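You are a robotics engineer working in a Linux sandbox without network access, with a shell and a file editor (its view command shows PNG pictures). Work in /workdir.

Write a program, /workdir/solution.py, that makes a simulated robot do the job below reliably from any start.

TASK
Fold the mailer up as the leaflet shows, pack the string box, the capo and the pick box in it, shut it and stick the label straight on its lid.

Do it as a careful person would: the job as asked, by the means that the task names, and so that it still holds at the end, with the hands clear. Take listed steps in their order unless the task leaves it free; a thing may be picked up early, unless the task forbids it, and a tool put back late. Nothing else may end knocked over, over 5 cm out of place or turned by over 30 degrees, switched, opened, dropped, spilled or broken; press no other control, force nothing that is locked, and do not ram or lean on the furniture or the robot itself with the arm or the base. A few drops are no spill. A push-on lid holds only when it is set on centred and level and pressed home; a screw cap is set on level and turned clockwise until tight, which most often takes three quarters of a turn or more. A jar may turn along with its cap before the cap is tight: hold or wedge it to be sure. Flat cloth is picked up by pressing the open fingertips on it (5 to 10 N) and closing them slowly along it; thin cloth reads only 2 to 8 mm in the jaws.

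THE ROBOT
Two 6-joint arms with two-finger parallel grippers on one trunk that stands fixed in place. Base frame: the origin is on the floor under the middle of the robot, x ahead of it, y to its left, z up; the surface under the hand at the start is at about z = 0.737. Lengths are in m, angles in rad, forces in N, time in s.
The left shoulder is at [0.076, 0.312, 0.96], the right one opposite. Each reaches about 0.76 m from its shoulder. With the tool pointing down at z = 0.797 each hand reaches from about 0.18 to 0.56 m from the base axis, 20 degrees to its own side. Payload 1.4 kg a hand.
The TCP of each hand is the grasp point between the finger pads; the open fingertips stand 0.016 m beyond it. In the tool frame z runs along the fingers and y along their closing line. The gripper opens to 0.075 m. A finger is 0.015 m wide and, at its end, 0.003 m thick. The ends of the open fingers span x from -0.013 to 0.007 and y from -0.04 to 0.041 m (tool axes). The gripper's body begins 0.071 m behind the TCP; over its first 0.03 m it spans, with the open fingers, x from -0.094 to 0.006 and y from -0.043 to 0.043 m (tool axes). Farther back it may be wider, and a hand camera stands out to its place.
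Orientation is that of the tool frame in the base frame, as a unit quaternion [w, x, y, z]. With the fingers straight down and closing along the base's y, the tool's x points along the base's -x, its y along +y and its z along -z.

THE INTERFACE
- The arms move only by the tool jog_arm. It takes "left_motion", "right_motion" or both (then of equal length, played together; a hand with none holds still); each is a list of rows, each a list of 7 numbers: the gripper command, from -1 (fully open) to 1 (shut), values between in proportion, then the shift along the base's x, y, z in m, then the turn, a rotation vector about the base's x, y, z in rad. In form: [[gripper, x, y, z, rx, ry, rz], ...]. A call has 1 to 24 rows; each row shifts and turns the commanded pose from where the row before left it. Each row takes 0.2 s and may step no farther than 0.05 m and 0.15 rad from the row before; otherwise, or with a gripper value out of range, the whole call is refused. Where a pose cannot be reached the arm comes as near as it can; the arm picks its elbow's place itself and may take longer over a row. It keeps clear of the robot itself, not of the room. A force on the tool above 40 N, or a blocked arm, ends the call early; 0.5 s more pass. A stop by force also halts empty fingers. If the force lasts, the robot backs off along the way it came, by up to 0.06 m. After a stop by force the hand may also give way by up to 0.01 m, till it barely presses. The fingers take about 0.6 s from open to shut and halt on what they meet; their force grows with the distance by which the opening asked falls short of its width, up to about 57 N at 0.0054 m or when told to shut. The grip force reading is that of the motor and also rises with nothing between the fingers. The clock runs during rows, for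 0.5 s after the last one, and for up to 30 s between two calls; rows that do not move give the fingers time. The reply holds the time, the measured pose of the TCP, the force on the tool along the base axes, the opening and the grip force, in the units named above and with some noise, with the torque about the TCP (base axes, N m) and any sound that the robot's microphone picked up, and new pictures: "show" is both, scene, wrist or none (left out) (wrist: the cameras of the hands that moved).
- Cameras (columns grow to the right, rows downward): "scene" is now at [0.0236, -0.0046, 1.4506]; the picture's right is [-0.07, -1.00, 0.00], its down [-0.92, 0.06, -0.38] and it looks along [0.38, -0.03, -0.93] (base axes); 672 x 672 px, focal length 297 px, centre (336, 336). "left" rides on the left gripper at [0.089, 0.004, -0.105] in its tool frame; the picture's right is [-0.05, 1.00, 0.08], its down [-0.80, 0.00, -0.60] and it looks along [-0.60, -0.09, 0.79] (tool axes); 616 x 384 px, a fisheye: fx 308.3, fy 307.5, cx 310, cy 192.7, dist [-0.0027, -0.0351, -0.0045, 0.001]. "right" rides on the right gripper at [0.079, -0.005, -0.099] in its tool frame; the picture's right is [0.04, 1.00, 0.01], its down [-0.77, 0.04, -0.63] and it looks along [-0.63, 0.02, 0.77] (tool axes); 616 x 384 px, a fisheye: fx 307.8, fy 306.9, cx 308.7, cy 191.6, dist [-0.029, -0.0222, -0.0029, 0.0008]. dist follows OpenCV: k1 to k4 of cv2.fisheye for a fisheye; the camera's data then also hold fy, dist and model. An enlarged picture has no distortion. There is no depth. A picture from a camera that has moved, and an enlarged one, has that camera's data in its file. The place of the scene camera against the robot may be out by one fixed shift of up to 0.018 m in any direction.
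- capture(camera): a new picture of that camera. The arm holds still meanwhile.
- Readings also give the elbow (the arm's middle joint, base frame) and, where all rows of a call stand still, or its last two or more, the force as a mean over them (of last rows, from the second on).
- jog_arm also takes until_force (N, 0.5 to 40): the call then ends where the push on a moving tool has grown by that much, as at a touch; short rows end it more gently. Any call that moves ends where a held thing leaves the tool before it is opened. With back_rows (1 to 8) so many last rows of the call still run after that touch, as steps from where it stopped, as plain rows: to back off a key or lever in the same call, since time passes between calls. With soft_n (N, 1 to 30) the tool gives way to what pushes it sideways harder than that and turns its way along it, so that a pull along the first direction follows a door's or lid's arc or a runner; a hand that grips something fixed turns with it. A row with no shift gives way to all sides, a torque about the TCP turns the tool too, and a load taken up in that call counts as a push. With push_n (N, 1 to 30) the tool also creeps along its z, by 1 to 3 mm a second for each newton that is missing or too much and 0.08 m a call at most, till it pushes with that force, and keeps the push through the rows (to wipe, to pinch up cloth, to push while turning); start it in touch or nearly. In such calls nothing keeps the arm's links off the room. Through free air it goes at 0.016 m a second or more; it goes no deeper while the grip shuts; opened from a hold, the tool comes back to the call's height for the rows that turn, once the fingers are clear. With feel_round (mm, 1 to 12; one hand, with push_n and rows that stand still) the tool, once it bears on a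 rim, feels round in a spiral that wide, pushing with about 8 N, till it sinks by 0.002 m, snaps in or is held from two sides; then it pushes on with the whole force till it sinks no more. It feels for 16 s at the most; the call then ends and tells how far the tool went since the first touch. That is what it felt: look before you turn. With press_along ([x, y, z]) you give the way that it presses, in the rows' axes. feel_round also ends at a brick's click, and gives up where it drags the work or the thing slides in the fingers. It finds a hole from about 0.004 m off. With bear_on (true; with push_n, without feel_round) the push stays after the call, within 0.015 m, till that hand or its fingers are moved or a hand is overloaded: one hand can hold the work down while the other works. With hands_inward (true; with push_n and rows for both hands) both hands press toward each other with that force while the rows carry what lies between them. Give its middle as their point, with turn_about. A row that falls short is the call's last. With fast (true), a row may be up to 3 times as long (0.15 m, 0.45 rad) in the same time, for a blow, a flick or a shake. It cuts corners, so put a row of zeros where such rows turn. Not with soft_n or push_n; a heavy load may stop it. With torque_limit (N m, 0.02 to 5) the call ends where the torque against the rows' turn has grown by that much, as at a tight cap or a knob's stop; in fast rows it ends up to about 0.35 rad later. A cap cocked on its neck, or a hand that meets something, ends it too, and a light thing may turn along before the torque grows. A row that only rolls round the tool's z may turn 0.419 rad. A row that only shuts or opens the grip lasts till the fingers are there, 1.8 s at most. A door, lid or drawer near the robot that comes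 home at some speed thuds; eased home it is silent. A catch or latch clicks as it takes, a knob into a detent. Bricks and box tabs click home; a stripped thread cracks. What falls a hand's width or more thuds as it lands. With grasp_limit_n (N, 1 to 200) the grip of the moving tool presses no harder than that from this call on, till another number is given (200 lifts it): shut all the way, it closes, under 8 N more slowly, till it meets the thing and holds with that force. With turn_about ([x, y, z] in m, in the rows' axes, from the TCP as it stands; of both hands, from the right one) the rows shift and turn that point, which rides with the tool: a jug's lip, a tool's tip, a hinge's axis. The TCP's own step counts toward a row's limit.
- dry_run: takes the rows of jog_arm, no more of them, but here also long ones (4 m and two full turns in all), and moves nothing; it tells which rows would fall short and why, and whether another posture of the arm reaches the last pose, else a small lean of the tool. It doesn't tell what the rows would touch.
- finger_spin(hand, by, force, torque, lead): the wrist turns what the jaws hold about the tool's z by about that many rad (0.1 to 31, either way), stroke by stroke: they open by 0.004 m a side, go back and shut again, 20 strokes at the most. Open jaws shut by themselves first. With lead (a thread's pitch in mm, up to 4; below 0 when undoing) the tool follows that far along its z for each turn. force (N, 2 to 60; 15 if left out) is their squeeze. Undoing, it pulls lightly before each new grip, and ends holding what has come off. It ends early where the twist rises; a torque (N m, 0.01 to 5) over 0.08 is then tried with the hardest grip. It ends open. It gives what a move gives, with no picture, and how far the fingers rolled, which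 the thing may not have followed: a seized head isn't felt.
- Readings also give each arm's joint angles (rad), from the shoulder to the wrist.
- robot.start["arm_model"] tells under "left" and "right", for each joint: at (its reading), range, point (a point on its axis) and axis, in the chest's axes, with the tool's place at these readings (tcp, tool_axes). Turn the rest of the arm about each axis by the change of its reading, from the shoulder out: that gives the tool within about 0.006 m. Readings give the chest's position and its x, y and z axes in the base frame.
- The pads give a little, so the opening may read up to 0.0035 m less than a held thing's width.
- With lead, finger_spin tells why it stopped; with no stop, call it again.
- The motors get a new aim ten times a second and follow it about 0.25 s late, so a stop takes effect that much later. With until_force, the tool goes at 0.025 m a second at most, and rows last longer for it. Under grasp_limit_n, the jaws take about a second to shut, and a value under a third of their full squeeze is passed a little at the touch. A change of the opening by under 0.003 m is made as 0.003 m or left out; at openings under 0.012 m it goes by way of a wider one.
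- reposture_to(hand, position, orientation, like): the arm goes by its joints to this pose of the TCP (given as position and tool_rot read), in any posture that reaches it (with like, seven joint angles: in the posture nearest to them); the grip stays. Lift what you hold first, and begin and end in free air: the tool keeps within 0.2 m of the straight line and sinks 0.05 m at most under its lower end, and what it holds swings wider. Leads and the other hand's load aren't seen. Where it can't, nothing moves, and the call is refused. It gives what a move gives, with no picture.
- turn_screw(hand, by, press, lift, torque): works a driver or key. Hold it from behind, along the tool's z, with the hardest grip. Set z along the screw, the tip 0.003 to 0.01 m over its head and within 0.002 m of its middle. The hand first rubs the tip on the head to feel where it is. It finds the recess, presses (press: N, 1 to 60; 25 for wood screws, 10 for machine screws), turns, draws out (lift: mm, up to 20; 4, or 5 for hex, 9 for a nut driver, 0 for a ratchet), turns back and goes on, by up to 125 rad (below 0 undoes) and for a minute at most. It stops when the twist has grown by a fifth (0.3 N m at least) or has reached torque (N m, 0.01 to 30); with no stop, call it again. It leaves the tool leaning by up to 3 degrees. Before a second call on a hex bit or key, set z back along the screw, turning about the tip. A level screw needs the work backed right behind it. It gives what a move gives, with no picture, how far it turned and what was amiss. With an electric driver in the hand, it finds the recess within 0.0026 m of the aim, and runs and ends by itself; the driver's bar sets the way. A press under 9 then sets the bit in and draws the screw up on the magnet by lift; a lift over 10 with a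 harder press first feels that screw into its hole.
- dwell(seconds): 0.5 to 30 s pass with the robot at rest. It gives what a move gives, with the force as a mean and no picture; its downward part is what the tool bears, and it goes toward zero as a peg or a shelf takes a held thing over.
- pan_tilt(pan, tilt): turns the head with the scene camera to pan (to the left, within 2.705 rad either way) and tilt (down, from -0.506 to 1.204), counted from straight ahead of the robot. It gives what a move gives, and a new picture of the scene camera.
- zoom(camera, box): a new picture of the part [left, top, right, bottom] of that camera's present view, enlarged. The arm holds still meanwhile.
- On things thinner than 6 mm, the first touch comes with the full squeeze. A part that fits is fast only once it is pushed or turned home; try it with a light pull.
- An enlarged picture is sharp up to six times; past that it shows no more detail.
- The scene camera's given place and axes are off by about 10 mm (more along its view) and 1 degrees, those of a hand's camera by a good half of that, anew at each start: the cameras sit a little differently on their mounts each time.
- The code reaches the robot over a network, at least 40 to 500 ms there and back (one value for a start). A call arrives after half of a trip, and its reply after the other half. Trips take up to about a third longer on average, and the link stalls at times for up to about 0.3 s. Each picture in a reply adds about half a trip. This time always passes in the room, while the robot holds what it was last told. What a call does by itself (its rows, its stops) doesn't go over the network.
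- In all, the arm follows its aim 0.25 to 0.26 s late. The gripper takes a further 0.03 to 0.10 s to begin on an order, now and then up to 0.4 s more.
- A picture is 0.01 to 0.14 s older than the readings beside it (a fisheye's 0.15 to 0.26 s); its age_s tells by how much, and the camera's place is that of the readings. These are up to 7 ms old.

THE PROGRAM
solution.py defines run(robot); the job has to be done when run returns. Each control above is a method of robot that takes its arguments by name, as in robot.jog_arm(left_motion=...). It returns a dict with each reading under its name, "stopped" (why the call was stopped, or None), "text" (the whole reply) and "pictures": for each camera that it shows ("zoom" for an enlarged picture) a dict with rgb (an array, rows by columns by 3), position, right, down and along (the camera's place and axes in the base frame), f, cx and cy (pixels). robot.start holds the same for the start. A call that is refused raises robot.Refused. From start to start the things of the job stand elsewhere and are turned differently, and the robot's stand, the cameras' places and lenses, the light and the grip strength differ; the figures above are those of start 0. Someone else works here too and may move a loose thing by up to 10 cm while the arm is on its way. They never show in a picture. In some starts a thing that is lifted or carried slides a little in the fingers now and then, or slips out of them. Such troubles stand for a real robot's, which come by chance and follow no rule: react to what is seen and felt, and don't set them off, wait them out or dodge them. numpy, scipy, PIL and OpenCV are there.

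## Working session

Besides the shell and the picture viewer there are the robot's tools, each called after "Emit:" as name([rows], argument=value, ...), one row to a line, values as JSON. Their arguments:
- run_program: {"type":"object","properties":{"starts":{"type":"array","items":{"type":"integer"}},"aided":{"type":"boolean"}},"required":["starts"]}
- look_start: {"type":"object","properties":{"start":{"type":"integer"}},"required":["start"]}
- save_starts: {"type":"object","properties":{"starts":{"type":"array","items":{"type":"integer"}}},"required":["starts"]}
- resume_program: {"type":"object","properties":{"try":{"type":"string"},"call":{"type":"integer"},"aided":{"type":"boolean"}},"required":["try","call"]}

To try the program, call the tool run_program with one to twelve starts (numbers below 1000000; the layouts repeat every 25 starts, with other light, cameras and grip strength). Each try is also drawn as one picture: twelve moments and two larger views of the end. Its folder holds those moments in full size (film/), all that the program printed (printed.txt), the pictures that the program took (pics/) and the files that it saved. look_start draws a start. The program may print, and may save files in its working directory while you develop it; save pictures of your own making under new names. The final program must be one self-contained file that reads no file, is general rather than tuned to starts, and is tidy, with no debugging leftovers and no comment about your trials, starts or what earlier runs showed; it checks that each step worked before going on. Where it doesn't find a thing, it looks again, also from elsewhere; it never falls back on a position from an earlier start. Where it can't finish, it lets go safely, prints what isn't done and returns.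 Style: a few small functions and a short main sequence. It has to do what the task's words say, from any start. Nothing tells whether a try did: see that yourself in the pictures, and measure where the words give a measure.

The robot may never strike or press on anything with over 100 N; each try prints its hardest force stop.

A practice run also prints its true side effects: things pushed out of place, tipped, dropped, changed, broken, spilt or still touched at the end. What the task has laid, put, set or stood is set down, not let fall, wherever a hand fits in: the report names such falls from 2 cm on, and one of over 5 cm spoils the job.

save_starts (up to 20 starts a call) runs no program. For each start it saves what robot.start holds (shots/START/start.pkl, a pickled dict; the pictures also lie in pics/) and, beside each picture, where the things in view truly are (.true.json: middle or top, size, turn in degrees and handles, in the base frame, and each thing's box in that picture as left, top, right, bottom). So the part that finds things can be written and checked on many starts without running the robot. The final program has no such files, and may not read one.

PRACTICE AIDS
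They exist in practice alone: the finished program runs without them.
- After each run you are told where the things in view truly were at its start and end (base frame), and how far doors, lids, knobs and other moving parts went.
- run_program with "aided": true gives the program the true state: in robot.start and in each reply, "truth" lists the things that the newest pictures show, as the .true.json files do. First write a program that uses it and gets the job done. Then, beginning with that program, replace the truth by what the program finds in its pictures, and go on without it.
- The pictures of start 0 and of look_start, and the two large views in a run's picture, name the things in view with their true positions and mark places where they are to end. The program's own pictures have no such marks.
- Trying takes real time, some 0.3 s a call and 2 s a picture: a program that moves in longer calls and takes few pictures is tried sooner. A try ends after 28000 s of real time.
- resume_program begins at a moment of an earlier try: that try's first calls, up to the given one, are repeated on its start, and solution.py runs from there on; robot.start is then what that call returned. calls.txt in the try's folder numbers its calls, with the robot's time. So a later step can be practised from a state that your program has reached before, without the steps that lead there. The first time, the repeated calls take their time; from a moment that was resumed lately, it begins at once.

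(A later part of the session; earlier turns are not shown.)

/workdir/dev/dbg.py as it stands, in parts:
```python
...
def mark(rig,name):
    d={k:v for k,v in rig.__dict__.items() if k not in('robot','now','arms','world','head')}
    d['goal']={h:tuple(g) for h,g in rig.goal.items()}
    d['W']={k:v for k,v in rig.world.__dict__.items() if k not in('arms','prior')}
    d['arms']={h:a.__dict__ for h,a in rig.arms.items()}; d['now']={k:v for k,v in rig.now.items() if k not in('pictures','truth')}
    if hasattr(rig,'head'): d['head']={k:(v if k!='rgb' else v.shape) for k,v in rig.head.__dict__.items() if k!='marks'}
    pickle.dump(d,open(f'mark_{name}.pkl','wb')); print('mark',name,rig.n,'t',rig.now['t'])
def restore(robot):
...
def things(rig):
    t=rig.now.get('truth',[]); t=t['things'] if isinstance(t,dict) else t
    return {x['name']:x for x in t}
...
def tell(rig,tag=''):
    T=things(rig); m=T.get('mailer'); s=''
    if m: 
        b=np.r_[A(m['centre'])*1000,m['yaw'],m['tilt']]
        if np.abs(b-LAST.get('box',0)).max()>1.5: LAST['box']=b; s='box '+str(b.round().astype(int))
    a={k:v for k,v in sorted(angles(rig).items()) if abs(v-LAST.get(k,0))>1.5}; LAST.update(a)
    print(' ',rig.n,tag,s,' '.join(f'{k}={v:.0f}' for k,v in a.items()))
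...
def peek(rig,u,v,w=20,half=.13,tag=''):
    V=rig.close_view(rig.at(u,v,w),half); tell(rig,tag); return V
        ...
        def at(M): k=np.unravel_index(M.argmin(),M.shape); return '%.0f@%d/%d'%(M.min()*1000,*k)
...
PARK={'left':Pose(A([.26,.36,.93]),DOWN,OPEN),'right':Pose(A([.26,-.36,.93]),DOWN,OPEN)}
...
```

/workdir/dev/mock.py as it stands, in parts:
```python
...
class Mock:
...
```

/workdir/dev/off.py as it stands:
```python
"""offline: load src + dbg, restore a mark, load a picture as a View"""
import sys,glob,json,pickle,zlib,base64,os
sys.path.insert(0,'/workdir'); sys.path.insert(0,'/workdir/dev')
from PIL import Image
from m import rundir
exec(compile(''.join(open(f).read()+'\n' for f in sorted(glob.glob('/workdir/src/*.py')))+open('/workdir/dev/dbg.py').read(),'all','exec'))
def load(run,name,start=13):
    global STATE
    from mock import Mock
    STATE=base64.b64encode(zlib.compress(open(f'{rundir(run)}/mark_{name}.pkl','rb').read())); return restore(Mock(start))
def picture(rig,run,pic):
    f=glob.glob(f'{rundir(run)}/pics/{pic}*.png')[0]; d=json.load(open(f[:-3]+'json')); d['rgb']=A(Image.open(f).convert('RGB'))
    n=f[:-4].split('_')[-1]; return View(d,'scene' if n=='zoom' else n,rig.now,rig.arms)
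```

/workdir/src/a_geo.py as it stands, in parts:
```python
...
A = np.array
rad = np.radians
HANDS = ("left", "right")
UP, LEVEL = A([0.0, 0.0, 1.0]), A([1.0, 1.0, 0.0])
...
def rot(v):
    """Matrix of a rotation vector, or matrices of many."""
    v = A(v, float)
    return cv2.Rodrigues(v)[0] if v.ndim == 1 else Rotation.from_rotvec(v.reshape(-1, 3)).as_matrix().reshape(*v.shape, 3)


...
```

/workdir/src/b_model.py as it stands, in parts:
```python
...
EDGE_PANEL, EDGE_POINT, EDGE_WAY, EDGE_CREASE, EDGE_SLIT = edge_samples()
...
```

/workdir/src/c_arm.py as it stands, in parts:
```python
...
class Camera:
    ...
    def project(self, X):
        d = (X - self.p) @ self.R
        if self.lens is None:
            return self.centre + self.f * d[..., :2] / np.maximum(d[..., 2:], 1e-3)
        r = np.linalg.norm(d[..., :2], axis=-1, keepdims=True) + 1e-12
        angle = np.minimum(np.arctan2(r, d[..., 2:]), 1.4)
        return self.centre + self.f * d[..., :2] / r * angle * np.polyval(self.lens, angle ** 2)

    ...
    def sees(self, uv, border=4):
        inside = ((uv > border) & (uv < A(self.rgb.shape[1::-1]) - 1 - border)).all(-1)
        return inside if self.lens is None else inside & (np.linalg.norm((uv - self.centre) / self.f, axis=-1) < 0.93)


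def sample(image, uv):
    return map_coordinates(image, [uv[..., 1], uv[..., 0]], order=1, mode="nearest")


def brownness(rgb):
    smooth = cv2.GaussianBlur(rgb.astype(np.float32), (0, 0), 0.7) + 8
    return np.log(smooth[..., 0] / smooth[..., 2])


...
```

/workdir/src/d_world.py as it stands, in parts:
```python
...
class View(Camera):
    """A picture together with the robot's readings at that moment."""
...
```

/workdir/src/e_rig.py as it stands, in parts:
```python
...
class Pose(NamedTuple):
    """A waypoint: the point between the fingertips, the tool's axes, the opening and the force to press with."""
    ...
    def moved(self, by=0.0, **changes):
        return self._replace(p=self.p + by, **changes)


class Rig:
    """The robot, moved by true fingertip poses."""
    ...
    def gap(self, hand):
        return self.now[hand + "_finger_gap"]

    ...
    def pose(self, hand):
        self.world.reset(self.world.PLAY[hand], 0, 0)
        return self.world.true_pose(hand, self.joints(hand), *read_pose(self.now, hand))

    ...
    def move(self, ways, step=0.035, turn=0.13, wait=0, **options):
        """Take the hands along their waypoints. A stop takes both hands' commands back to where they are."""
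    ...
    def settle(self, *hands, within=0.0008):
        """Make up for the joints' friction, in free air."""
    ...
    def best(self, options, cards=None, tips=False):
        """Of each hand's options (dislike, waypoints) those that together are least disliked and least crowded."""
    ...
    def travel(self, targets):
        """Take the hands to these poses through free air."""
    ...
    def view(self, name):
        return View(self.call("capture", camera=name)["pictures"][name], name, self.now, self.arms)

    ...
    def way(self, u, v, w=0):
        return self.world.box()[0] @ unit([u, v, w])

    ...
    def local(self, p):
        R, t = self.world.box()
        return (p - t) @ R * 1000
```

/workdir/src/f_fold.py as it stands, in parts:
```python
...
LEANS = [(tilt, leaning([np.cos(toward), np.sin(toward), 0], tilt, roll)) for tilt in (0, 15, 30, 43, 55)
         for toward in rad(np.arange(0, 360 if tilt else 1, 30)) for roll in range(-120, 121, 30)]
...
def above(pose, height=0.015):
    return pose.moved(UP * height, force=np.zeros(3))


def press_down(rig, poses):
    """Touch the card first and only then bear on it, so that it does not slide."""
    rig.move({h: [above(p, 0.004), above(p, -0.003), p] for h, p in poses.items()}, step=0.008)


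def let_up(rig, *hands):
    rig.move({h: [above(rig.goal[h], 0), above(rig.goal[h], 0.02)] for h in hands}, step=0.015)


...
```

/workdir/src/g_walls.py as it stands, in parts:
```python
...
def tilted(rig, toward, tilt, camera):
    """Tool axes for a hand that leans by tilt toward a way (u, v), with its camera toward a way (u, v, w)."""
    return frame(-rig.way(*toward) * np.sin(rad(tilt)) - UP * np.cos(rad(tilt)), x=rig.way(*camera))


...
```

View /tmp/a.png

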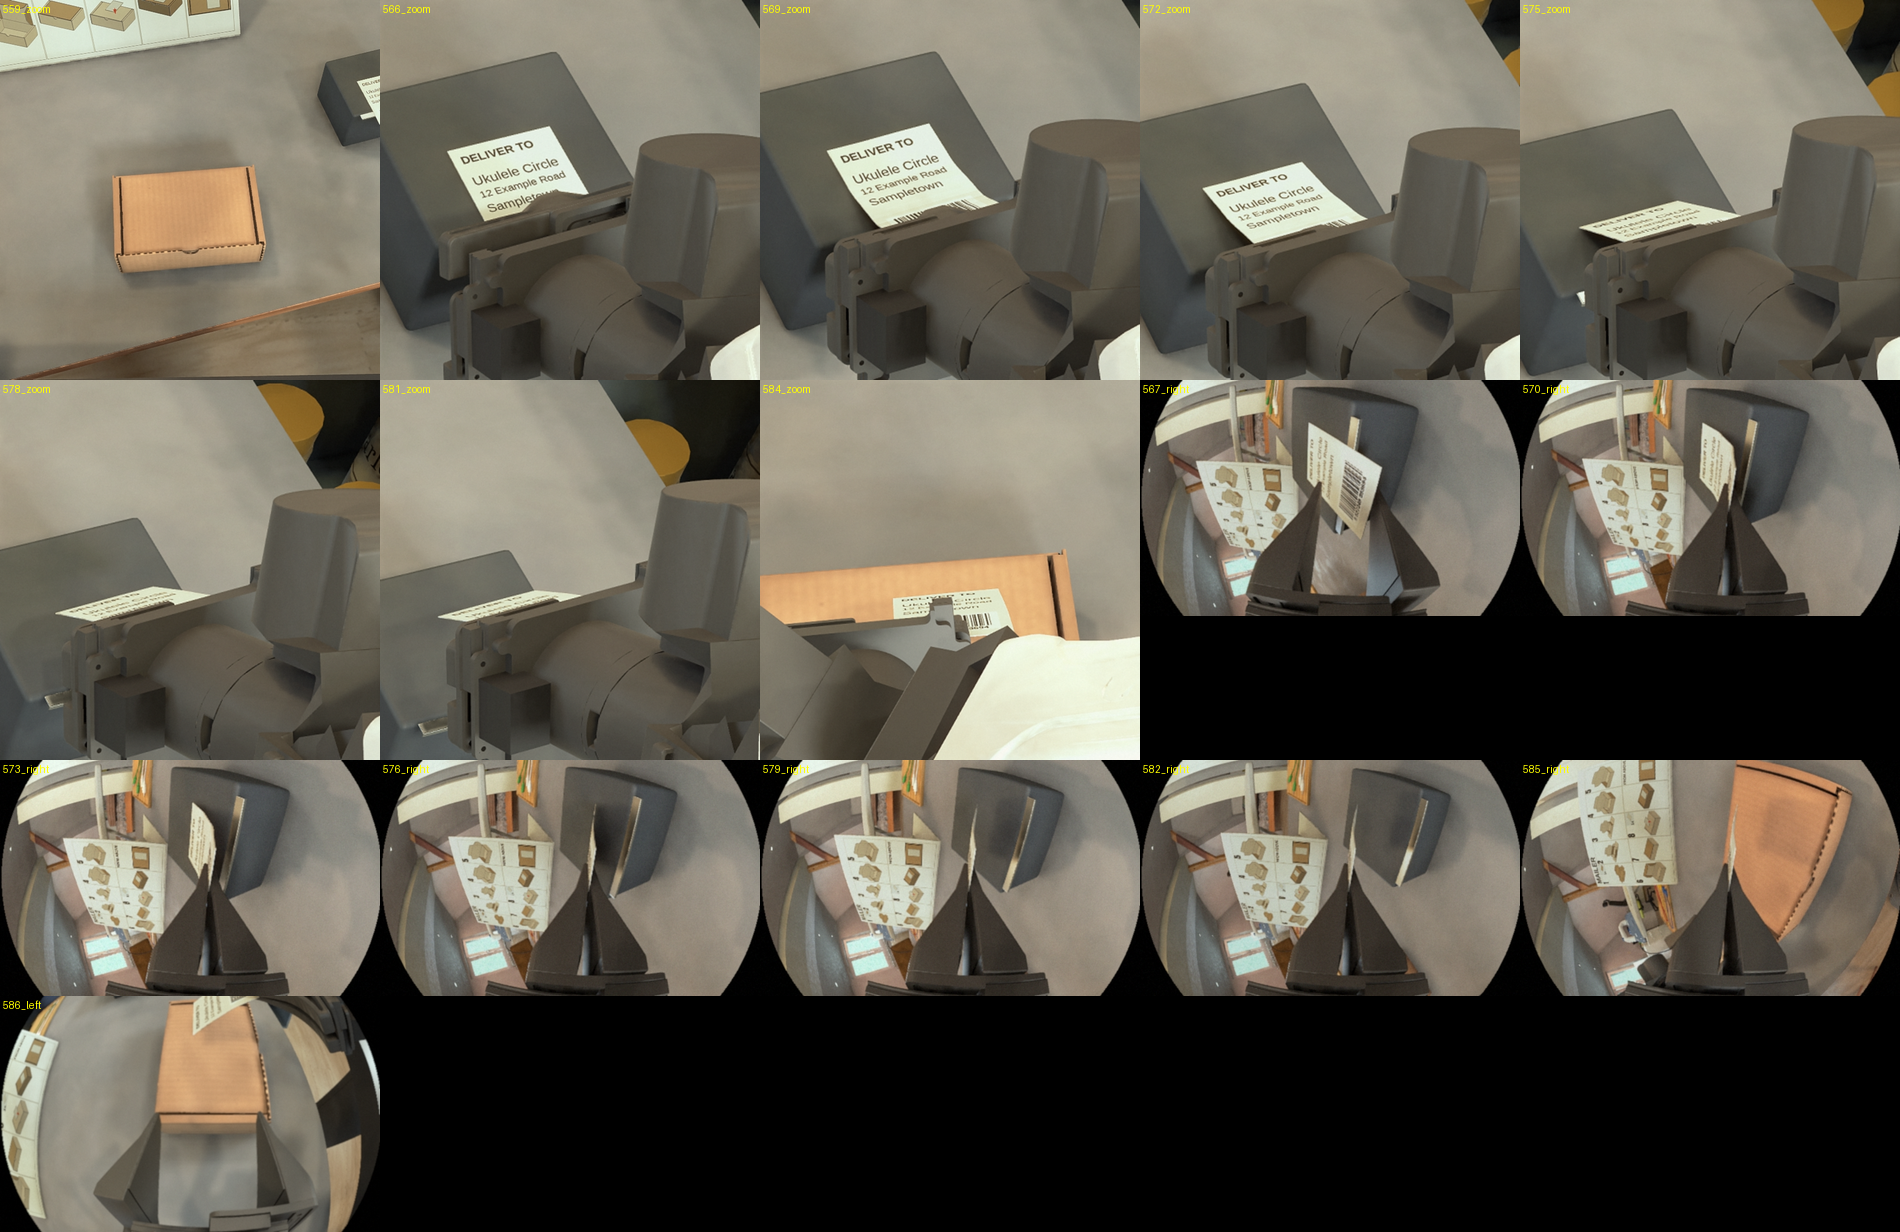

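```bash
cd /workdir && cat > dev/x32.py <<'E'
def lab(rig,tag,h='left'):
    rig.view(h); t=things(rig).get('label')
    print(tag,'g%.1f'%(rig.gap('right')*1000),t and (t['centre'],t['yaw'],t['tilt'],t['foot_top_z']),rig.local(rig.pose('right')[0]),end=''); tell(rig)
def run(robot):
    rig=restore(robot); w=rig.world; L,R=HANDS
    T=rig.goal[R].R
    def P(a,r=68): return Pose(rig.at(17,45-r*np.cos(rad(a)),57+r*np.sin(rad(a))),T)
    rig.move({R:[above(P(45),.01)],L:[Pose(rig.at(-50,10,90),tilted(rig,(-1,0),50,(0,0,1)))]}); rig.settle(R); lab(rig,'near')
    rig.move({R:[P(45)]},step=.005); lab(rig,'touch')
    rig.move({R:[P(35,67.5),P(25,67)]},step=.006); lab(rig,'half')
    rig.move({R:[P(15,66.5),P(4,66)]},step=.006); lab(rig,'down'); mark(rig,'laid')
    pin=Pose(rig.at(17,22,57),tilted(rig,(-1,0),40,(0,0,1)),0.,-6*UP)
    rig.move({L:[above(pin)]}); press_down(rig,{L:pin}); lab(rig,'pin',R)
    g=rig.goal[R]; n=T[:,1]*np.sign(T[2,1])
    rig.move({R:[g.moved(n*.006,gap=.012)]},wait=3); lab(rig,'open',R)
    rig.move({R:[rig.goal[R].moved(rig.way(0,-1)*.012)]},step=.004); lab(rig,'out',R)
    rig.move({R:[rig.goal[R].moved(rig.way(0,-1)*.012)]},step=.004); lab(rig,'out',R)
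    rig.move({R:[rig.goal[R].moved(rig.way(0,-1)*.02)]},step=.006); lab(rig,'out',R); mark(rig,'free')
    let_up(rig,L,R); rig.travel(PARK); peek(rig,0,0,57,.13); print(things(rig).get('label'))
E
./mo x32 093 over
```

```text
resume 093_start13 call 516
ERROR Trouble('the left hand cannot reach [0.424, 0.002, 0.823]') [('run', 1367), ('move', 645)]
```

Emit:
resume_program(try="093_start13", call=516, aided=true)

```text
start 13: the program crashed; ended at 788 s after 12 calls; force stops 0; side effects: pa label is still touched; picture: runs/094_start13/film.png
truly, at the start (base frame, m): mailer middle [0.399, 0.083, 0.751], turned -89.0 degrees; string box middle [0.335, 0.376, 0.764], turned -79.0 degrees; mailer inside top [0.403, 0.083, 0.753], turned -89.0 degrees; capo middle [0.419, 0.398, 0.765], turned -76.0 degrees; pick box middle [0.491, 0.401, 0.765], turned -145.0 degrees; label middle [0.572, -0.274, 0.825], turned -74.0 degrees; mailer right front ear middle [0.313, -0.04, 0.751], turned to -0.0 degrees (shut 90.0, open 0.0); mailer left inner wall middle [0.397, 0.27, 0.751], turned to 0.0 degrees (shut 90.0, open 0.0); mailer left wall top middle [0.398, 0.24, 0.751], turned to 0.0 degrees (shut 90.0, open 0.0); mailer front wall middle [0.31, 0.082, 0.751], turned to 0.0 degrees (shut 90.0, open 0.0); mailer left front ear middle [0.31, 0.204, 0.751], turned to -0.0 degrees (shut 90.0, open 0.0); mailer left outer wall middle [0.398, 0.209, 0.751], turned to 0.0 degrees (shut 90.0, open 0.0); spares tray middle [0.419, 0.398, 0.755], turned -76.0 degrees; mailer right outer wall middle [0.4, -0.043, 0.751], turned to 0.0 degrees (shut 90.0, open 0.0); mailer right wall top middle [0.401, -0.074, 0.751], turned to 0.0 degrees (shut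 90.0, open 0.0); mailer right inner wall middle [0.401, -0.104, 0.751], turned to 0.0 degrees (shut 90.0, open 0.0)
truly, at the end (base frame, m): mailer middle [0.405, 0.021, 0.751], turned -86.0 degrees; label middle [0.408, 0.003, 0.818], turned -85.0 degrees; mailer lid middle [0.406, 0.021, 0.804], turned to 90.6 degrees (shut 90.0, open 0.0); mailer tuck flap middle [0.348, 0.017, 0.778], turned to 92.4 degrees (shut 90.0, open 0.0); mailer front wall middle [0.344, 0.016, 0.778], turned to 89.3 degrees (shut 90.0, open 0.0); mailer left wall top middle [0.398, 0.116, 0.806], turned to 90.1 degrees (shut 90.0, open 0.0); mailer left lid wing middle [0.398, 0.108, 0.784], turned to 87.8 degrees (shut 90.0, open 0.0); mailer left inner wall middle [0.398, 0.112, 0.779], turned to 90.2 degrees (shut 90.0, open 0.0); mailer left outer wall middle [0.398, 0.119, 0.779], turned to 89.5 degrees (shut 90.0, open 0.0); mailer right wall top middle [0.412, -0.074, 0.807], turned to 82.1 degrees (shut 90.0, open 0.0); mailer right lid wing middle [0.411, -0.066, 0.784], turned to 88.9 degrees (shut 90.0, open 0.0); mailer right front ear middle [0.378, -0.077, 0.778], turned to 89.5 degrees (shut 90.0, open 0.0); mailer right inner wall middle [0.412, -0.07, 0.78], turned to 97.0 degrees (shut 90.0, open 0.0); mailer right outer wall middle [0.413, -0.077, 0.779], turned to 89.5 degrees (shut 90.0, open 0.0); mailer back wall middle [0.466, 0.025, 0.779], turned to 91.3 degrees (shut 90.0, open 0.0); spares tray middle [0.419, 0.398, 0.755], turned -76.0 degrees
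truly, parts that move: mailer right front ear turns from 90 (shut) to 0 (open) degrees: -0 at the start, -0 to 89.5 on the way, 89.5 at the end; mailer left inner wall turns from 90 (shut) to 0 (open) degrees: 0 at the start, 0 to 90.2 on the way, 90.2 at the end; mailer left wall top turns from 90 (shut) to 0 (open) degrees: 0 at the start, 0 to 90.1 on the way, 90.1 at the end; mailer front wall turns from 90 (shut) to 0 (open) degrees: 0 at the start, 0 to 89.3 on the way, 89.3 at the end; mailer left front ear turns from 90 (shut) to 0 (open) degrees: -0 at the start, -0 to 89.5 on the way, 89.5 at the end; mailer left outer wall turns from 90 (shut) to 0 (open) degrees: 0 at the start, 0 to 89.5 on the way, 89.5 at the end; mailer right outer wall turns from 90 (shut) to 0 (open) degrees: 0 at the start, 0 to 89.5 on the way, 89.5 at the end; mailer right wall top turns from 90 (shut) to 0 (open) degrees: 0 at the start, 0 to 82.1 on the way, 82.1 at the end
near g0.3 ([0.418, 0.002, 0.849], -85.0, 45, [0.817, 0.88]) [ 15.9  -2.2 115.1]  522   back=91 fearL=90 front=89 innerL=90 innerR=97 lid=91 outerL=90 outerR=90 topL=90 topR=82 tuck=94 wingL=88 wingR=89
touch g0.3 ([0.416, 0.005, 0.842], -85.0, 45, [0.811, 0.873]) [ 13.5  -4.1 108.5]  524   
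half g0.3 ([0.41, 0.004, 0.83], -85.0, 29, [0.807, 0.853]) [ 14.1 -16.8  87.5]  526   
down g0.3 ([0.408, 0.003, 0.818], -85.0, 5, [0.807, 0.83]) [ 14.7 -21.1  64.5]  528   tuck=92
mark laid 528 t 787.2
Traceback (most recent call last):
  File "solution.py", line 1367, in run
    rig.move({L:[above(pin)]}); press_down(rig,{L:pin}); lab(rig,'pin',R)
    ~~~~~~~~^^^^^^^^^^^^^^^^^^
  File "solution.py", line 645, in move
    self.call("jog_arm", **{h + "_motion": self.rows(h, way[:24]) for h, way in steps.items()}, **options)
                                           ~~~~~~~~~^^^^^^^^^^^^^
  File "solution.py", line 633, in rows
    for pose, (p1, R1) in [(pose, self.command_for(hand, pose.moved(self.trim[hand]))) for pose in poses]:
                                  ~~~~~~~~~~~~~~~~^^^^^^^^^^^^^^^^^^^^^^^^^^^^^^^^^^^
  File "solution.py", line 615, in command_for
    raise Trouble(f"the {hand} hand cannot reach {np.round(pose.p, 3).tolist()}")
<run_path>.Trouble: the left hand cannot reach [0.424, 0.002, 0.823]
```

```bash
cd /workdir && cat > dev/x32.py <<'E'
def lab(rig,tag,h='left'):
    rig.view(h); t=things(rig).get('label')
    print(tag,'g%.1f'%(rig.gap('right')*1000),t and (t['centre'],t['yaw'],t['tilt'],t['foot_top_z']),rig.local(rig.pose('right')[0]),end=''); tell(rig)
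def run(robot):
    rig=restore(robot); w=rig.world; L,R=HANDS
    T=rig.goal[R].R; p=rig.at(17,25,57); lab(rig,'laid',R)
    way=rig.best({L:[((tilt/35)**2,[Pose(p+.02*UP,R_),Pose(p,R_,0.,-6*UP)]) for tilt,R_ in LEANS]})[L]
    rig.travel({L:way[0]}); press_down(rig,{L:way[1]}); lab(rig,'pin',R); mark(rig,'pinned')
    g=rig.goal[R]; n=T[:,1]*np.sign(T[2,1])
    rig.move({R:[g.moved(n*.006,gap=.012)]},wait=3); lab(rig,'open',R)
    rig.move({R:[rig.goal[R].moved(rig.way(0,-1)*.012)]},step=.004); lab(rig,'out',R)
    rig.move({R:[rig.goal[R].moved(rig.way(0,-1)*.012)]},step=.004); lab(rig,'out',R)
    rig.move({R:[rig.goal[R].moved(rig.way(0,-1)*.02)]},step=.006); lab(rig,'out',R); mark(rig,'free')
    let_up(rig,L,R); lab(rig,'up',R); rig.travel(PARK); peek(rig,0,0,57,.13); print(things(rig).get('label'))
E
./mo x32 094 laid
```

```text
resume 094_start13 call 528
  plan cost 0.2 room 19 0.0s l d0.2 [17 25 77] tilt 15@147 cam@-33
mock calls 16 t 14.4
```

Emit:
resume_program(try="094_start13", call=528, aided=true)

```text
start 13: the program ran to its end; ended at 807 s after 16 calls; force stops 0; side effects: none; picture: runs/095_start13/film.png
truly, at the start (base frame, m): mailer middle [0.399, 0.083, 0.751], turned -89.0 degrees; string box middle [0.335, 0.376, 0.764], turned -79.0 degrees; mailer inside top [0.403, 0.083, 0.753], turned -89.0 degrees; capo middle [0.419, 0.398, 0.765], turned -76.0 degrees; pick box middle [0.491, 0.401, 0.765], turned -145.0 degrees; label middle [0.572, -0.274, 0.825], turned -74.0 degrees; mailer right front ear middle [0.313, -0.04, 0.751], turned to -0.0 degrees (shut 90.0, open 0.0); mailer left inner wall middle [0.397, 0.27, 0.751], turned to 0.0 degrees (shut 90.0, open 0.0); mailer left wall top middle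 [0.398, 0.24, 0.751], turned to 0.0 degrees (shut 90.0, open 0.0); mailer front wall middle [0.31, 0.082, 0.751], turned to 0.0 degrees (shut 90.0, open 0.0); mailer left front ear middle [0.31, 0.204, 0.751], turned to -0.0 degrees (shut 90.0, open 0.0); mailer left outer wall middle [0.398, 0.209, 0.751], turned to 0.0 degrees (shut 90.0, open 0.0); spares tray middle [0.419, 0.398, 0.755], turned -76.0 degrees; mailer right outer wall middle [0.4, -0.043, 0.751], turned to 0.0 degrees (shut 90.0, open 0.0); mailer right wall top middle [0.401, -0.074, 0.751], turned to 0.0 degrees (shut 90.0, open 0.0); mailer right inner wall middle [0.401, -0.104, 0.751], turned to 0.0 degrees (shut 90.0, open 0.0)
truly, at the end (base frame, m): mailer middle [0.404, 0.021, 0.751], turned -87.0 degrees; label middle [0.403, 0.004, 0.808], turned -86.0 degrees; spares tray middle [0.419, 0.398, 0.755], turned -76.0 degrees; mailer left wall top middle [0.398, 0.116, 0.806], turned to 90.1 degrees (shut 90.0, open 0.0); mailer left front ear middle [0.363, 0.114, 0.778], turned to 89.5 degrees (shut 90.0, open 0.0); mailer left outer wall middle [0.398, 0.12, 0.779], turned to 89.5 degrees (shut 90.0, open 0.0); mailer left lid wing middle [0.397, 0.109, 0.785], turned to 87.8 degrees (shut 90.0, open 0.0); mailer left inner wall middle [0.398, 0.113, 0.779], turned to 90.2 degrees (shut 90.0, open 0.0); empty can middle [0.287, -0.679, 0.967], turned -166.0 degrees; mailer right front ear middle [0.375, -0.076, 0.778], turned to 89.5 degrees (shut 90.0, open 0.0); mailer right wall top middle [0.41, -0.074, 0.807], turned to 82.2 degrees (shut 90.0, open 0.0); mailer right outer wall middle [0.41, -0.077, 0.779], turned to 89.5 degrees (shut 90.0, open 0.0); mailer right inner wall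 middle [0.409, -0.07, 0.78], turned to 97.0 degrees (shut 90.0, open 0.0); mailer right lid wing middle [0.408, -0.066, 0.785], turned to 88.8 degrees (shut 90.0, open 0.0); label feeder middle [0.609, -0.264, 0.787], turned -74.0 degrees; mailer tuck flap middle [0.345, 0.018, 0.781], turned to 91.6 degrees (shut 90.0, open 0.0)
truly, parts that move: mailer right front ear turns from 90 (shut) to 0 (open) degrees: -0 at the start, -0 to 89.5 on the way, 89.5 at the end; mailer left inner wall turns from 90 (shut) to 0 (open) degrees: 0 at the start, 0 to 90.2 on the way, 90.2 at the end; mailer left wall top turns from 90 (shut) to 0 (open) degrees: 0 at the start, 0 to 90.1 on the way, 90.1 at the end; mailer front wall turns from 90 (shut) to 0 (open) degrees: 0 at the start, 0 to 89.3 on the way, 89.1 at the end; mailer left front ear turns from 90 (shut) to 0 (open) degrees: -0 at the start, -0 to 89.5 on the way, 89.5 at the end; mailer left outer wall turns from 90 (shut) to 0 (open) degrees: 0 at the start, 0 to 89.5 on the way, 89.5 at the end; mailer right outer wall turns from 90 (shut) to 0 (open) degrees: 0 at the start, 0 to 89.5 on the way, 89.5 at the end; mailer right wall top turns from 90 (shut) to 0 (open) degrees: 0 at the start, 0 to 82.2 on the way, 82.2 at the end
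laid g0.3 ([0.408, 0.003, 0.818], -85.0, 5, [0.807, 0.83]) [ 14.8 -21.   64.6]  529  box [405  21 751 -86   0] back=91 fearR=90 front=89 innerL=90 innerR=97 lid=90 outerL=90 outerR=90 topL=90 topR=82 tuck=92 wingL=88 wingR=89
  plan cost 0.2 room 19 0.0s l d0.2 [17 25 77] tilt 15@147 cam@-33
pin g0.3 ([0.409, 0.004, 0.819], -86.0, 3, [0.808, 0.829]) [ 13.8 -20.8  64.9]  532   lid=87
mark pinned 532 t 792.4
open g12.2 ([0.406, 0.004, 0.816], -86.0, 1, [0.807, 0.826]) [ 14.5 -18.6  66. ]  534   lid=89
out g12.2 ([0.405, 0.004, 0.813], -86.0, 1, [0.807, 0.82]) [ 15.6 -29.2  65.5]  536   
out g12.2 ([0.404, 0.004, 0.809], -86.0, 1, [0.807, 0.812]) [ 15.8 -42.8  65.4]  538   
out g12.2 ([0.403, 0.004, 0.808], -86.0, 1, [0.807, 0.809]) [ 15.9 -62.4  64.8]  540   
mark free 540 t 799.6
up g12.2 ([0.403, 0.004, 0.808], -86.0, 1, [0.807, 0.809]) [ 16.6 -63.1  83.8]  542   
  544   fearL=90
{'name': 'label', 'centre': [0.403, 0.004, 0.808], 'size': [0.06, 0.09, 0.0], 'yaw': -86.0, 'tilt': 1, 'foot_top_z': [0.807, 0.809]}
```

```bash
cd /workdir && python3 m.py 095 460 4 590-700:left 590-700:right 590-700:zoom
```

```text
runs/095_start13 9 (1840, 1032)
```

View /tmp/a.png

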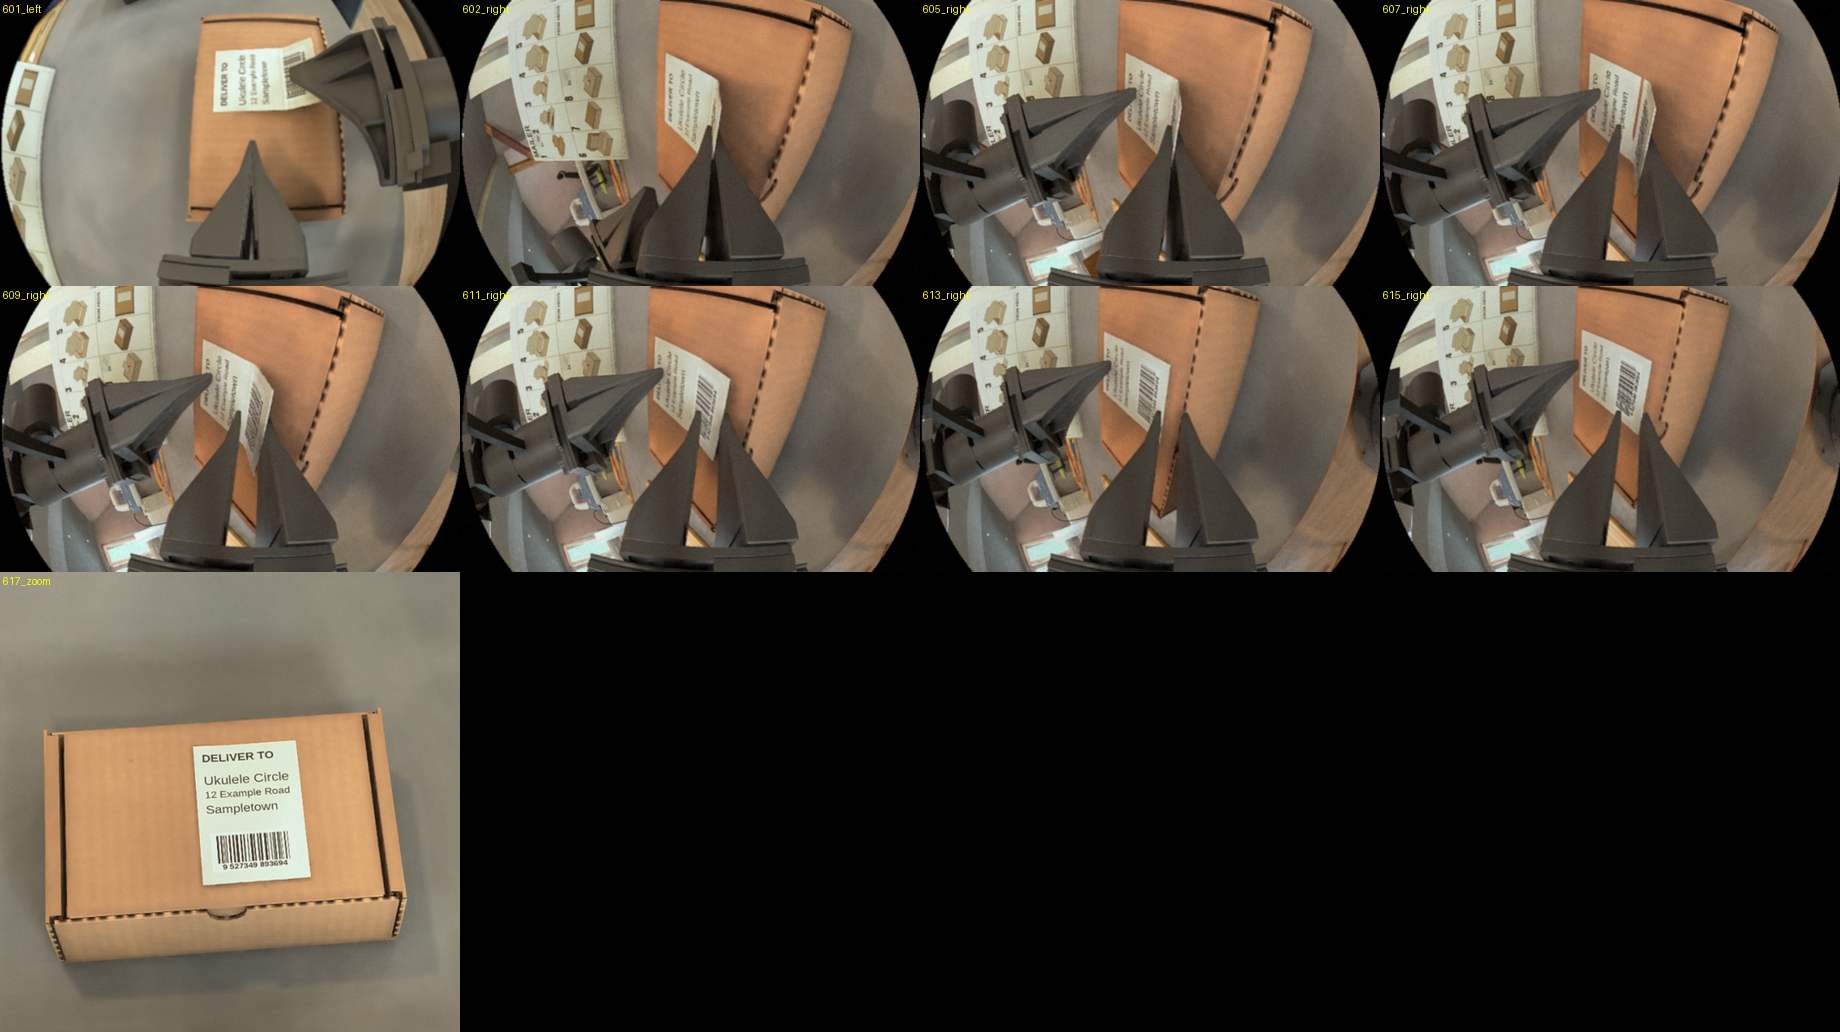

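```bash
cd /workdir && ls -d runs/00[1-9]* | tr '\n' ' '; ls runs/006_start1/pics; cat dev/lib.py; python3 dev/top.py "range(25)" 0.004 5
```

```text
runs/002_start1 runs/004_start0 runs/005_start0 runs/006_start1 runs/006_start10 runs/006_start11 runs/006_start12 runs/006_start2 runs/006_start3 runs/006_start4 runs/006_start5 runs/006_start6 runs/006_start7 runs/006_start8 runs/006_start9 runs/007_start7 runs/008_start7 runs/009_start12 runs/009_start17 runs/009_start7 import glob,json,pickle,sys,os,time
for f in sorted(glob.glob('/workdir/src/[a-d]_*.py')): exec(open(f).read())
from PIL import Image
np.set_printoptions(suppress=True,precision=2,linewidth=170)
def loadpic(f):
    p=json.load(open(f[:-4]+'.json')); p['rgb']=A(Image.open(f).convert('RGB')); return p
def draw(view):
    im=view.rgb.copy(); uv,vis,good=view.marks
    for q,g in zip(uv[vis],good[vis]): cv2.circle(im,(int(round(q[0])),int(round(q[1]))),1,(0,255,0) if g else (255,0,0),-1)
    return imls: cannot access 'runs/006_start1/pics': No such file or directory
```

View /tmp/a.png

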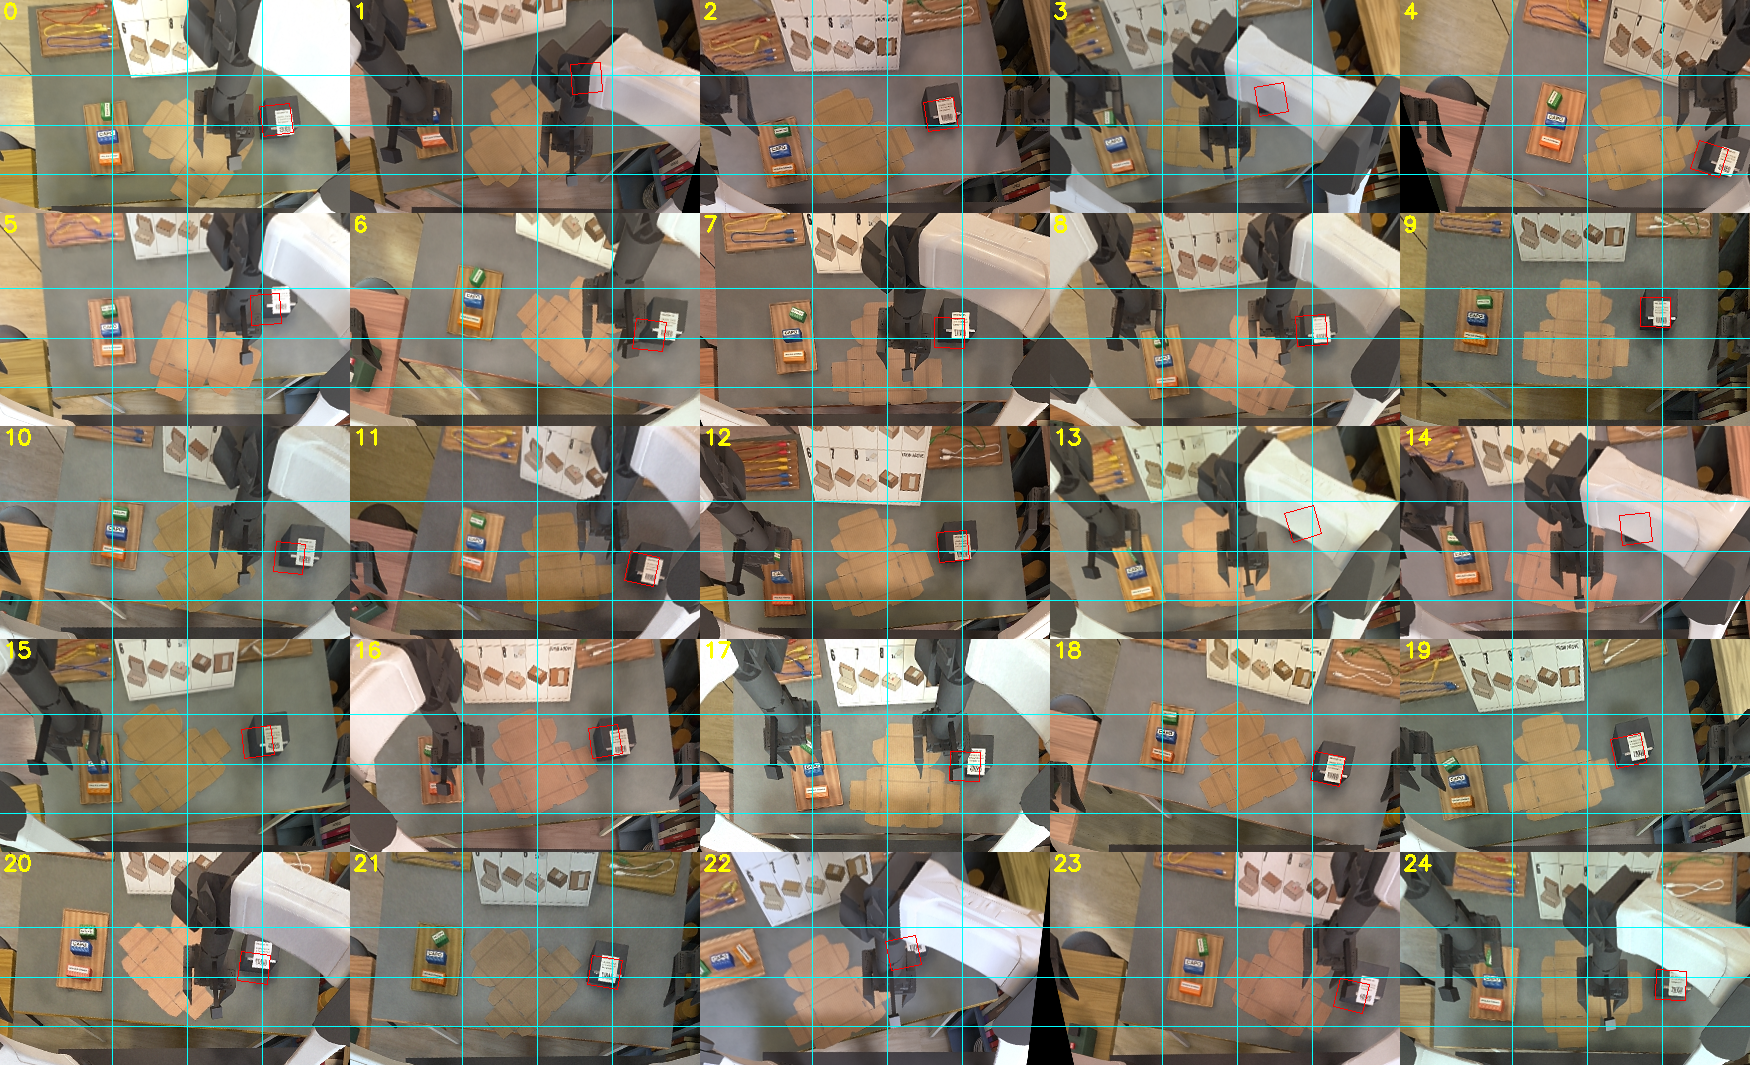

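```bash
cd /workdir && cat > /tmp/t2.py <<'E'
exec(open('/workdir/dev/off.py').read())
from mock import Mock
from PIL import Image
print(Image.open(glob.glob('/workdir/runs/095_start13/pics/*zoom.png')[0]).size)
names=set()
for n in range(25):
    rig=Rig(Mock(n)); T=things(rig); names|=set(T)
    m=T['mailer']; f=T.get('label feeder'); l=T['label']; t=T.get('spares tray')
    R=rot(UP*rad(l['yaw'])); o=A(l['centre'])
    def loc(x): return None if x is None else ((A(x['centre'])-o)@R*1000).round().astype(int).tolist()
    print(n,m['size'],'tray',loc(t),t and (t['yaw']-l['yaw'],t['size'][:2]),'mailer',loc(m),m['yaw']-l['yaw'],'L',(A(rig.now['left_position'])*100).round().astype(int),'R',(A(rig.now['right_position'])*100).round().astype(int))
print([n for n in names if not n.startswith('mailer')]); print(list(rig.now))
E
python3 /tmp/t2.py
```

```text
(672, 672)
0 [0.196, 0.123, 0.003] tray None None mailer [-262, -51, -73] 49.0 L [ 25  48 101] R [ 26  -8 101]
1 [0.196, 0.123, 0.003] tray None None mailer [-243, -134, -73] 122.0 L [ 29  27 101] R [27 -5 95]
2 [0.196, 0.123, 0.003] tray [-643, -13, -69] (2.0, [0.162, 0.26]) mailer [-338, -92, -73] 15.0 L [ 33  39 100] R [ 31 -36  96]
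3 [0.196, 0.123, 0.003] tray [-628, -48, -69] (6.0, [0.172, 0.297]) mailer [-300, -71, -73] -14.0 L [35 36 96] R [27  4 96]
4 [0.196, 0.123, 0.003] tray None None mailer [-286, -26, -74] 35.0 L [29 42 96] R [ 36 -29  96]
5 [0.196, 0.123, 0.003] tray None None mailer [-338, -102, -73] 246.0 L [28 57 95] R [ 32 -10  97]
6 [0.196, 0.123, 0.003] tray None None mailer [-329, -40, -74] -34.0 L [27 46 96] R [ 29 -16  99]
7 [0.196, 0.123, 0.003] tray None None mailer [-255, -142, -74] 3.0 L [25 59 95] R [27 -2 95]
8 [0.196, 0.123, 0.003] tray [-603, -39, -69] (5.0, [0.158, 0.282]) mailer [-300, -118, -73] -29.0 L [35 26 96] R [32 -8 96]
9 [0.196, 0.123, 0.003] tray None None mailer [-316, -97, -73] -3.0 L [ 21  52 100] R [ 30 -40  95]
10 [0.196, 0.123, 0.003] tray None None mailer [-327, -57, -73] 37.0 L [ 25  48 101] R [ 31 -12  96]
11 [0.196, 0.123, 0.003] tray None None mailer [-319, -83, -73] 18.0 L [26 47 95] R [ 36 -16  95]
12 [0.196, 0.123, 0.003] tray [-690, -31, -70] (-1.0, [0.162, 0.302]) mailer [-308, -62, -73] 16.0 L [28 32 95] R [ 39 -41  94]
13 [0.196, 0.123, 0.003] tray [-688, 38, -70] (-2.0, [0.16, 0.285]) mailer [-391, -68, -74] -15.0 L [33 31 97] R [27  0 97]
14 [0.196, 0.123, 0.003] tray None None mailer [-326, -125, -74] -19.0 L [ 32  33 102] R [27  3 95]
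15 [0.196, 0.123, 0.003] tray [-658, 3, -69] (-2.0, [0.163, 0.276]) mailer [-340, -34, -73] 31.0 L [33 29 99] R [ 30 -40  96]
16 [0.196, 0.123, 0.003] tray [-677, 47, -70] (-4.0, [0.169, 0.273]) mailer [-280, -53, -74] 16.0 L [33 21 97] R [ 30 -40  96]
17 [0.196, 0.123, 0.003] tray [-595, -9, -70] (10.0, [0.182, 0.292]) mailer [-241, -99, -74] -1.0 L [33 21 97] R [ 31 -12  97]
18 [0.196, 0.123, 0.003] tray None None mailer [-291, -28, -73] 36.0 L [25 48 95] R [ 27 -45  98]
19 [0.196, 0.123, 0.003] tray [-680, 64, -70] (-3.0, [0.181, 0.27]) mailer [-305, -30, -74] 2.0 L [31 46 97] R [ 32 -35  96]
20 [0.196, 0.123, 0.003] tray None None mailer [-339, -50, -73] -39.0 L [ 20  52 100] R [27 -4 96]
21 [0.196, 0.123, 0.003] tray [-649, -25, -69] (2.0, [0.184, 0.264]) mailer [-260, -86, -73] 53.0 L [26 59 96] R [ 30 -41  95]
22 [0.196, 0.123, 0.003] tray None None mailer [-312, -137, -73] 16.0 L [ 16  54 102] R [27  2 96]
23 [0.196, 0.123, 0.003] tray None None mailer [-298, -41, -73] -16.0 L [ 28  44 101] R [ 33 -22  95]
24 [0.196, 0.123, 0.003] tray None None mailer [-390, -26, -74] -85.0 L [ 31  25 101] R [27 -4 96]
['label', 'pick box', 'clock reset key', 'empty can', 'capo', 'sandwich press switch', 'black player clock key', 'spares tray', 'chess clock', 'label feeder', 'string box', 'white player clock key']
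['stopped', 'text', 't', 'left_position', 'left_tool_rot', 'left_wrist_force', 'left_wrist_torque', 'left_finger_gap', 'left_finger_force', 'left_joint angles', 'left_elbow', 'right_position', 'right_tool_rot', 'right_wrist_force', 'right_wrist_torque', 'right_finger_gap', 'right_finger_force', 'right_joint angles', 'right_elbow', 'chest position', 'chest axes', 'head pan, tilt', 'pictures', 'arm_model', 'truth']
```

```bash
cd /workdir && cat > src/k_find.py <<'E'
# ---------------------------------------------------------------- finding things

def rectangle(length, width, n=8):
    """Points along a rectangle's sides and their outward normals."""
    s = (np.arange(n) + 0.5) / n - 0.5
    rows = A([(length * (a / 2 + b * t), width * (b / 2 + a * t), 0, a, b, 0) for a, b in ((1, 0), (0, 1), (-1, 0), (0, -1)) for t in s])
    return rows[:, :3], rows[:, 3:]


def search_outline(view, image, outline, z, yaws, region, step=0.005):
    """Score, place and yaw where a level outline at height z best matches steps down in an image, within (x0, x1, y0, y1)."""
    grid = np.stack(np.meshgrid(np.arange(-0.1, 1.2, step), np.arange(-0.9, 1.1, step), [z], indexing="ij"), -1)[:, :, 0]
    uv = view.project(grid)
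    slope = np.stack(np.gradient(cv2.GaussianBlur(sample(image, uv), (0, 0), 1.2)), -1) * view.sees(uv)[..., None]
    slope = (slope / (np.linalg.norm(slope, axis=-1, keepdims=True) + 0.03)).astype(np.float32)
    allowed = (grid[..., 0] > region[0]) & (grid[..., 0] < region[1]) & (grid[..., 1] > region[2]) & (grid[..., 1] < region[3])
    n, found = int(np.linalg.norm(outline[0], axis=1).max() / step) + 1, []
    for yaw in yaws:
        points, normals = (a @ rot(UP * yaw).T[:, :2] for a in outline)
        kernel = np.zeros((2 * n + 1, 2 * n + 1, 2), np.float32)
        np.add.at(kernel, tuple((np.round(points / step).astype(int) + n).T), -normals / len(points))
        score = sum(cv2.filter2D(slope[..., k], -1, kernel[..., k]) for k in (0, 1)) * allowed
        found.append((score.max(), grid.reshape(-1, 3)[score.argmax()], yaw))
    return max(found, key=lambda f: f[0])


def find_blank(rig):
    """Lay the cut pattern on the blank in the head's pictures."""
    world, cut = rig.world, ~EDGE_CREASE & ~EDGE_SLIT & (EDGE_PANEL > 0)
    outline = EDGE_POINT[cut], np.cross(EDGE_WAY[cut], UP)
    return search_outline(rig.head, brownness(rig.head.rgb), outline, 0.74, rad(np.arange(-270, 90, 3)), (0.2, 0.75, -0.45, 0.45))
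E
cat > /tmp/t3.py <<'E'
exec(open('/workdir/dev/off.py').read())
from mock import Mock
for n in range(25):
    rig=Rig(Mock(n)); m=things(rig)['mailer']; rig.head=View(rig.now['pictures']['scene'],'scene',rig.now,rig.arms)
    t=time.time(); s,p,yaw=find_blank(rig); print(n,'%.2f'%s,(p-m['centre'])*1000,round((np.degrees(yaw)-m['yaw']+180)%360-180),'%.1fs'%(time.time()-t))
E
python3 /tmp/t3.py
```

```text
0 0.46 [-16.  12.   1.] 1 0.8s
1 0.58 [-13. -15.   0.] 0 0.9s
2 0.78 [ 6. 11. -8.] 0 0.8s
3 0.49 [ 7.  4. -5.] -2 0.8s
4 0.67 [  2. -13.  -6.] 1 0.8s
5 0.63 [  9. -17.   7.] 0 0.8s
6 0.48 [22. -8. -4.] -1 0.8s
7 0.43 [11. -5.  4.] 1 0.8s
8 0.53 [-8. -9. -4.] 1 0.8s
9 0.72 [-19.  -1.   3.] 1 0.8s
10 0.54 [ 24. -12.  -9.] 2 0.9s
11 0.74 [-6. -3.  1.] 0 0.8s
12 0.72 [-7. -5.  6.] 0 0.8s
13 0.50 [  1.   2. -11.] 2 0.8s
14 0.51 [-3. -2.  3.] 1 0.8s
15 0.77 [  4. -12.  -9.] -2 0.8s
16 0.73 [-13. -16. -11.] -1 0.8s
17 0.68 [8. 1. 7.] -1 0.8s
18 0.76 [-6.  3. -1.] -1 0.8s
19 0.74 [  2.   0. -11.] 1 0.8s
20 0.42 [40.  9. -4.] 1 0.8s
21 0.64 [ 0. 17.  1.] -1 0.8s
22 0.59 [21. -5. -4.] -1 0.8s
23 0.61 [ 16. -13.   2.] 2 0.8s
24 0.65 [12. 11. -2.] 1 0.8s
```

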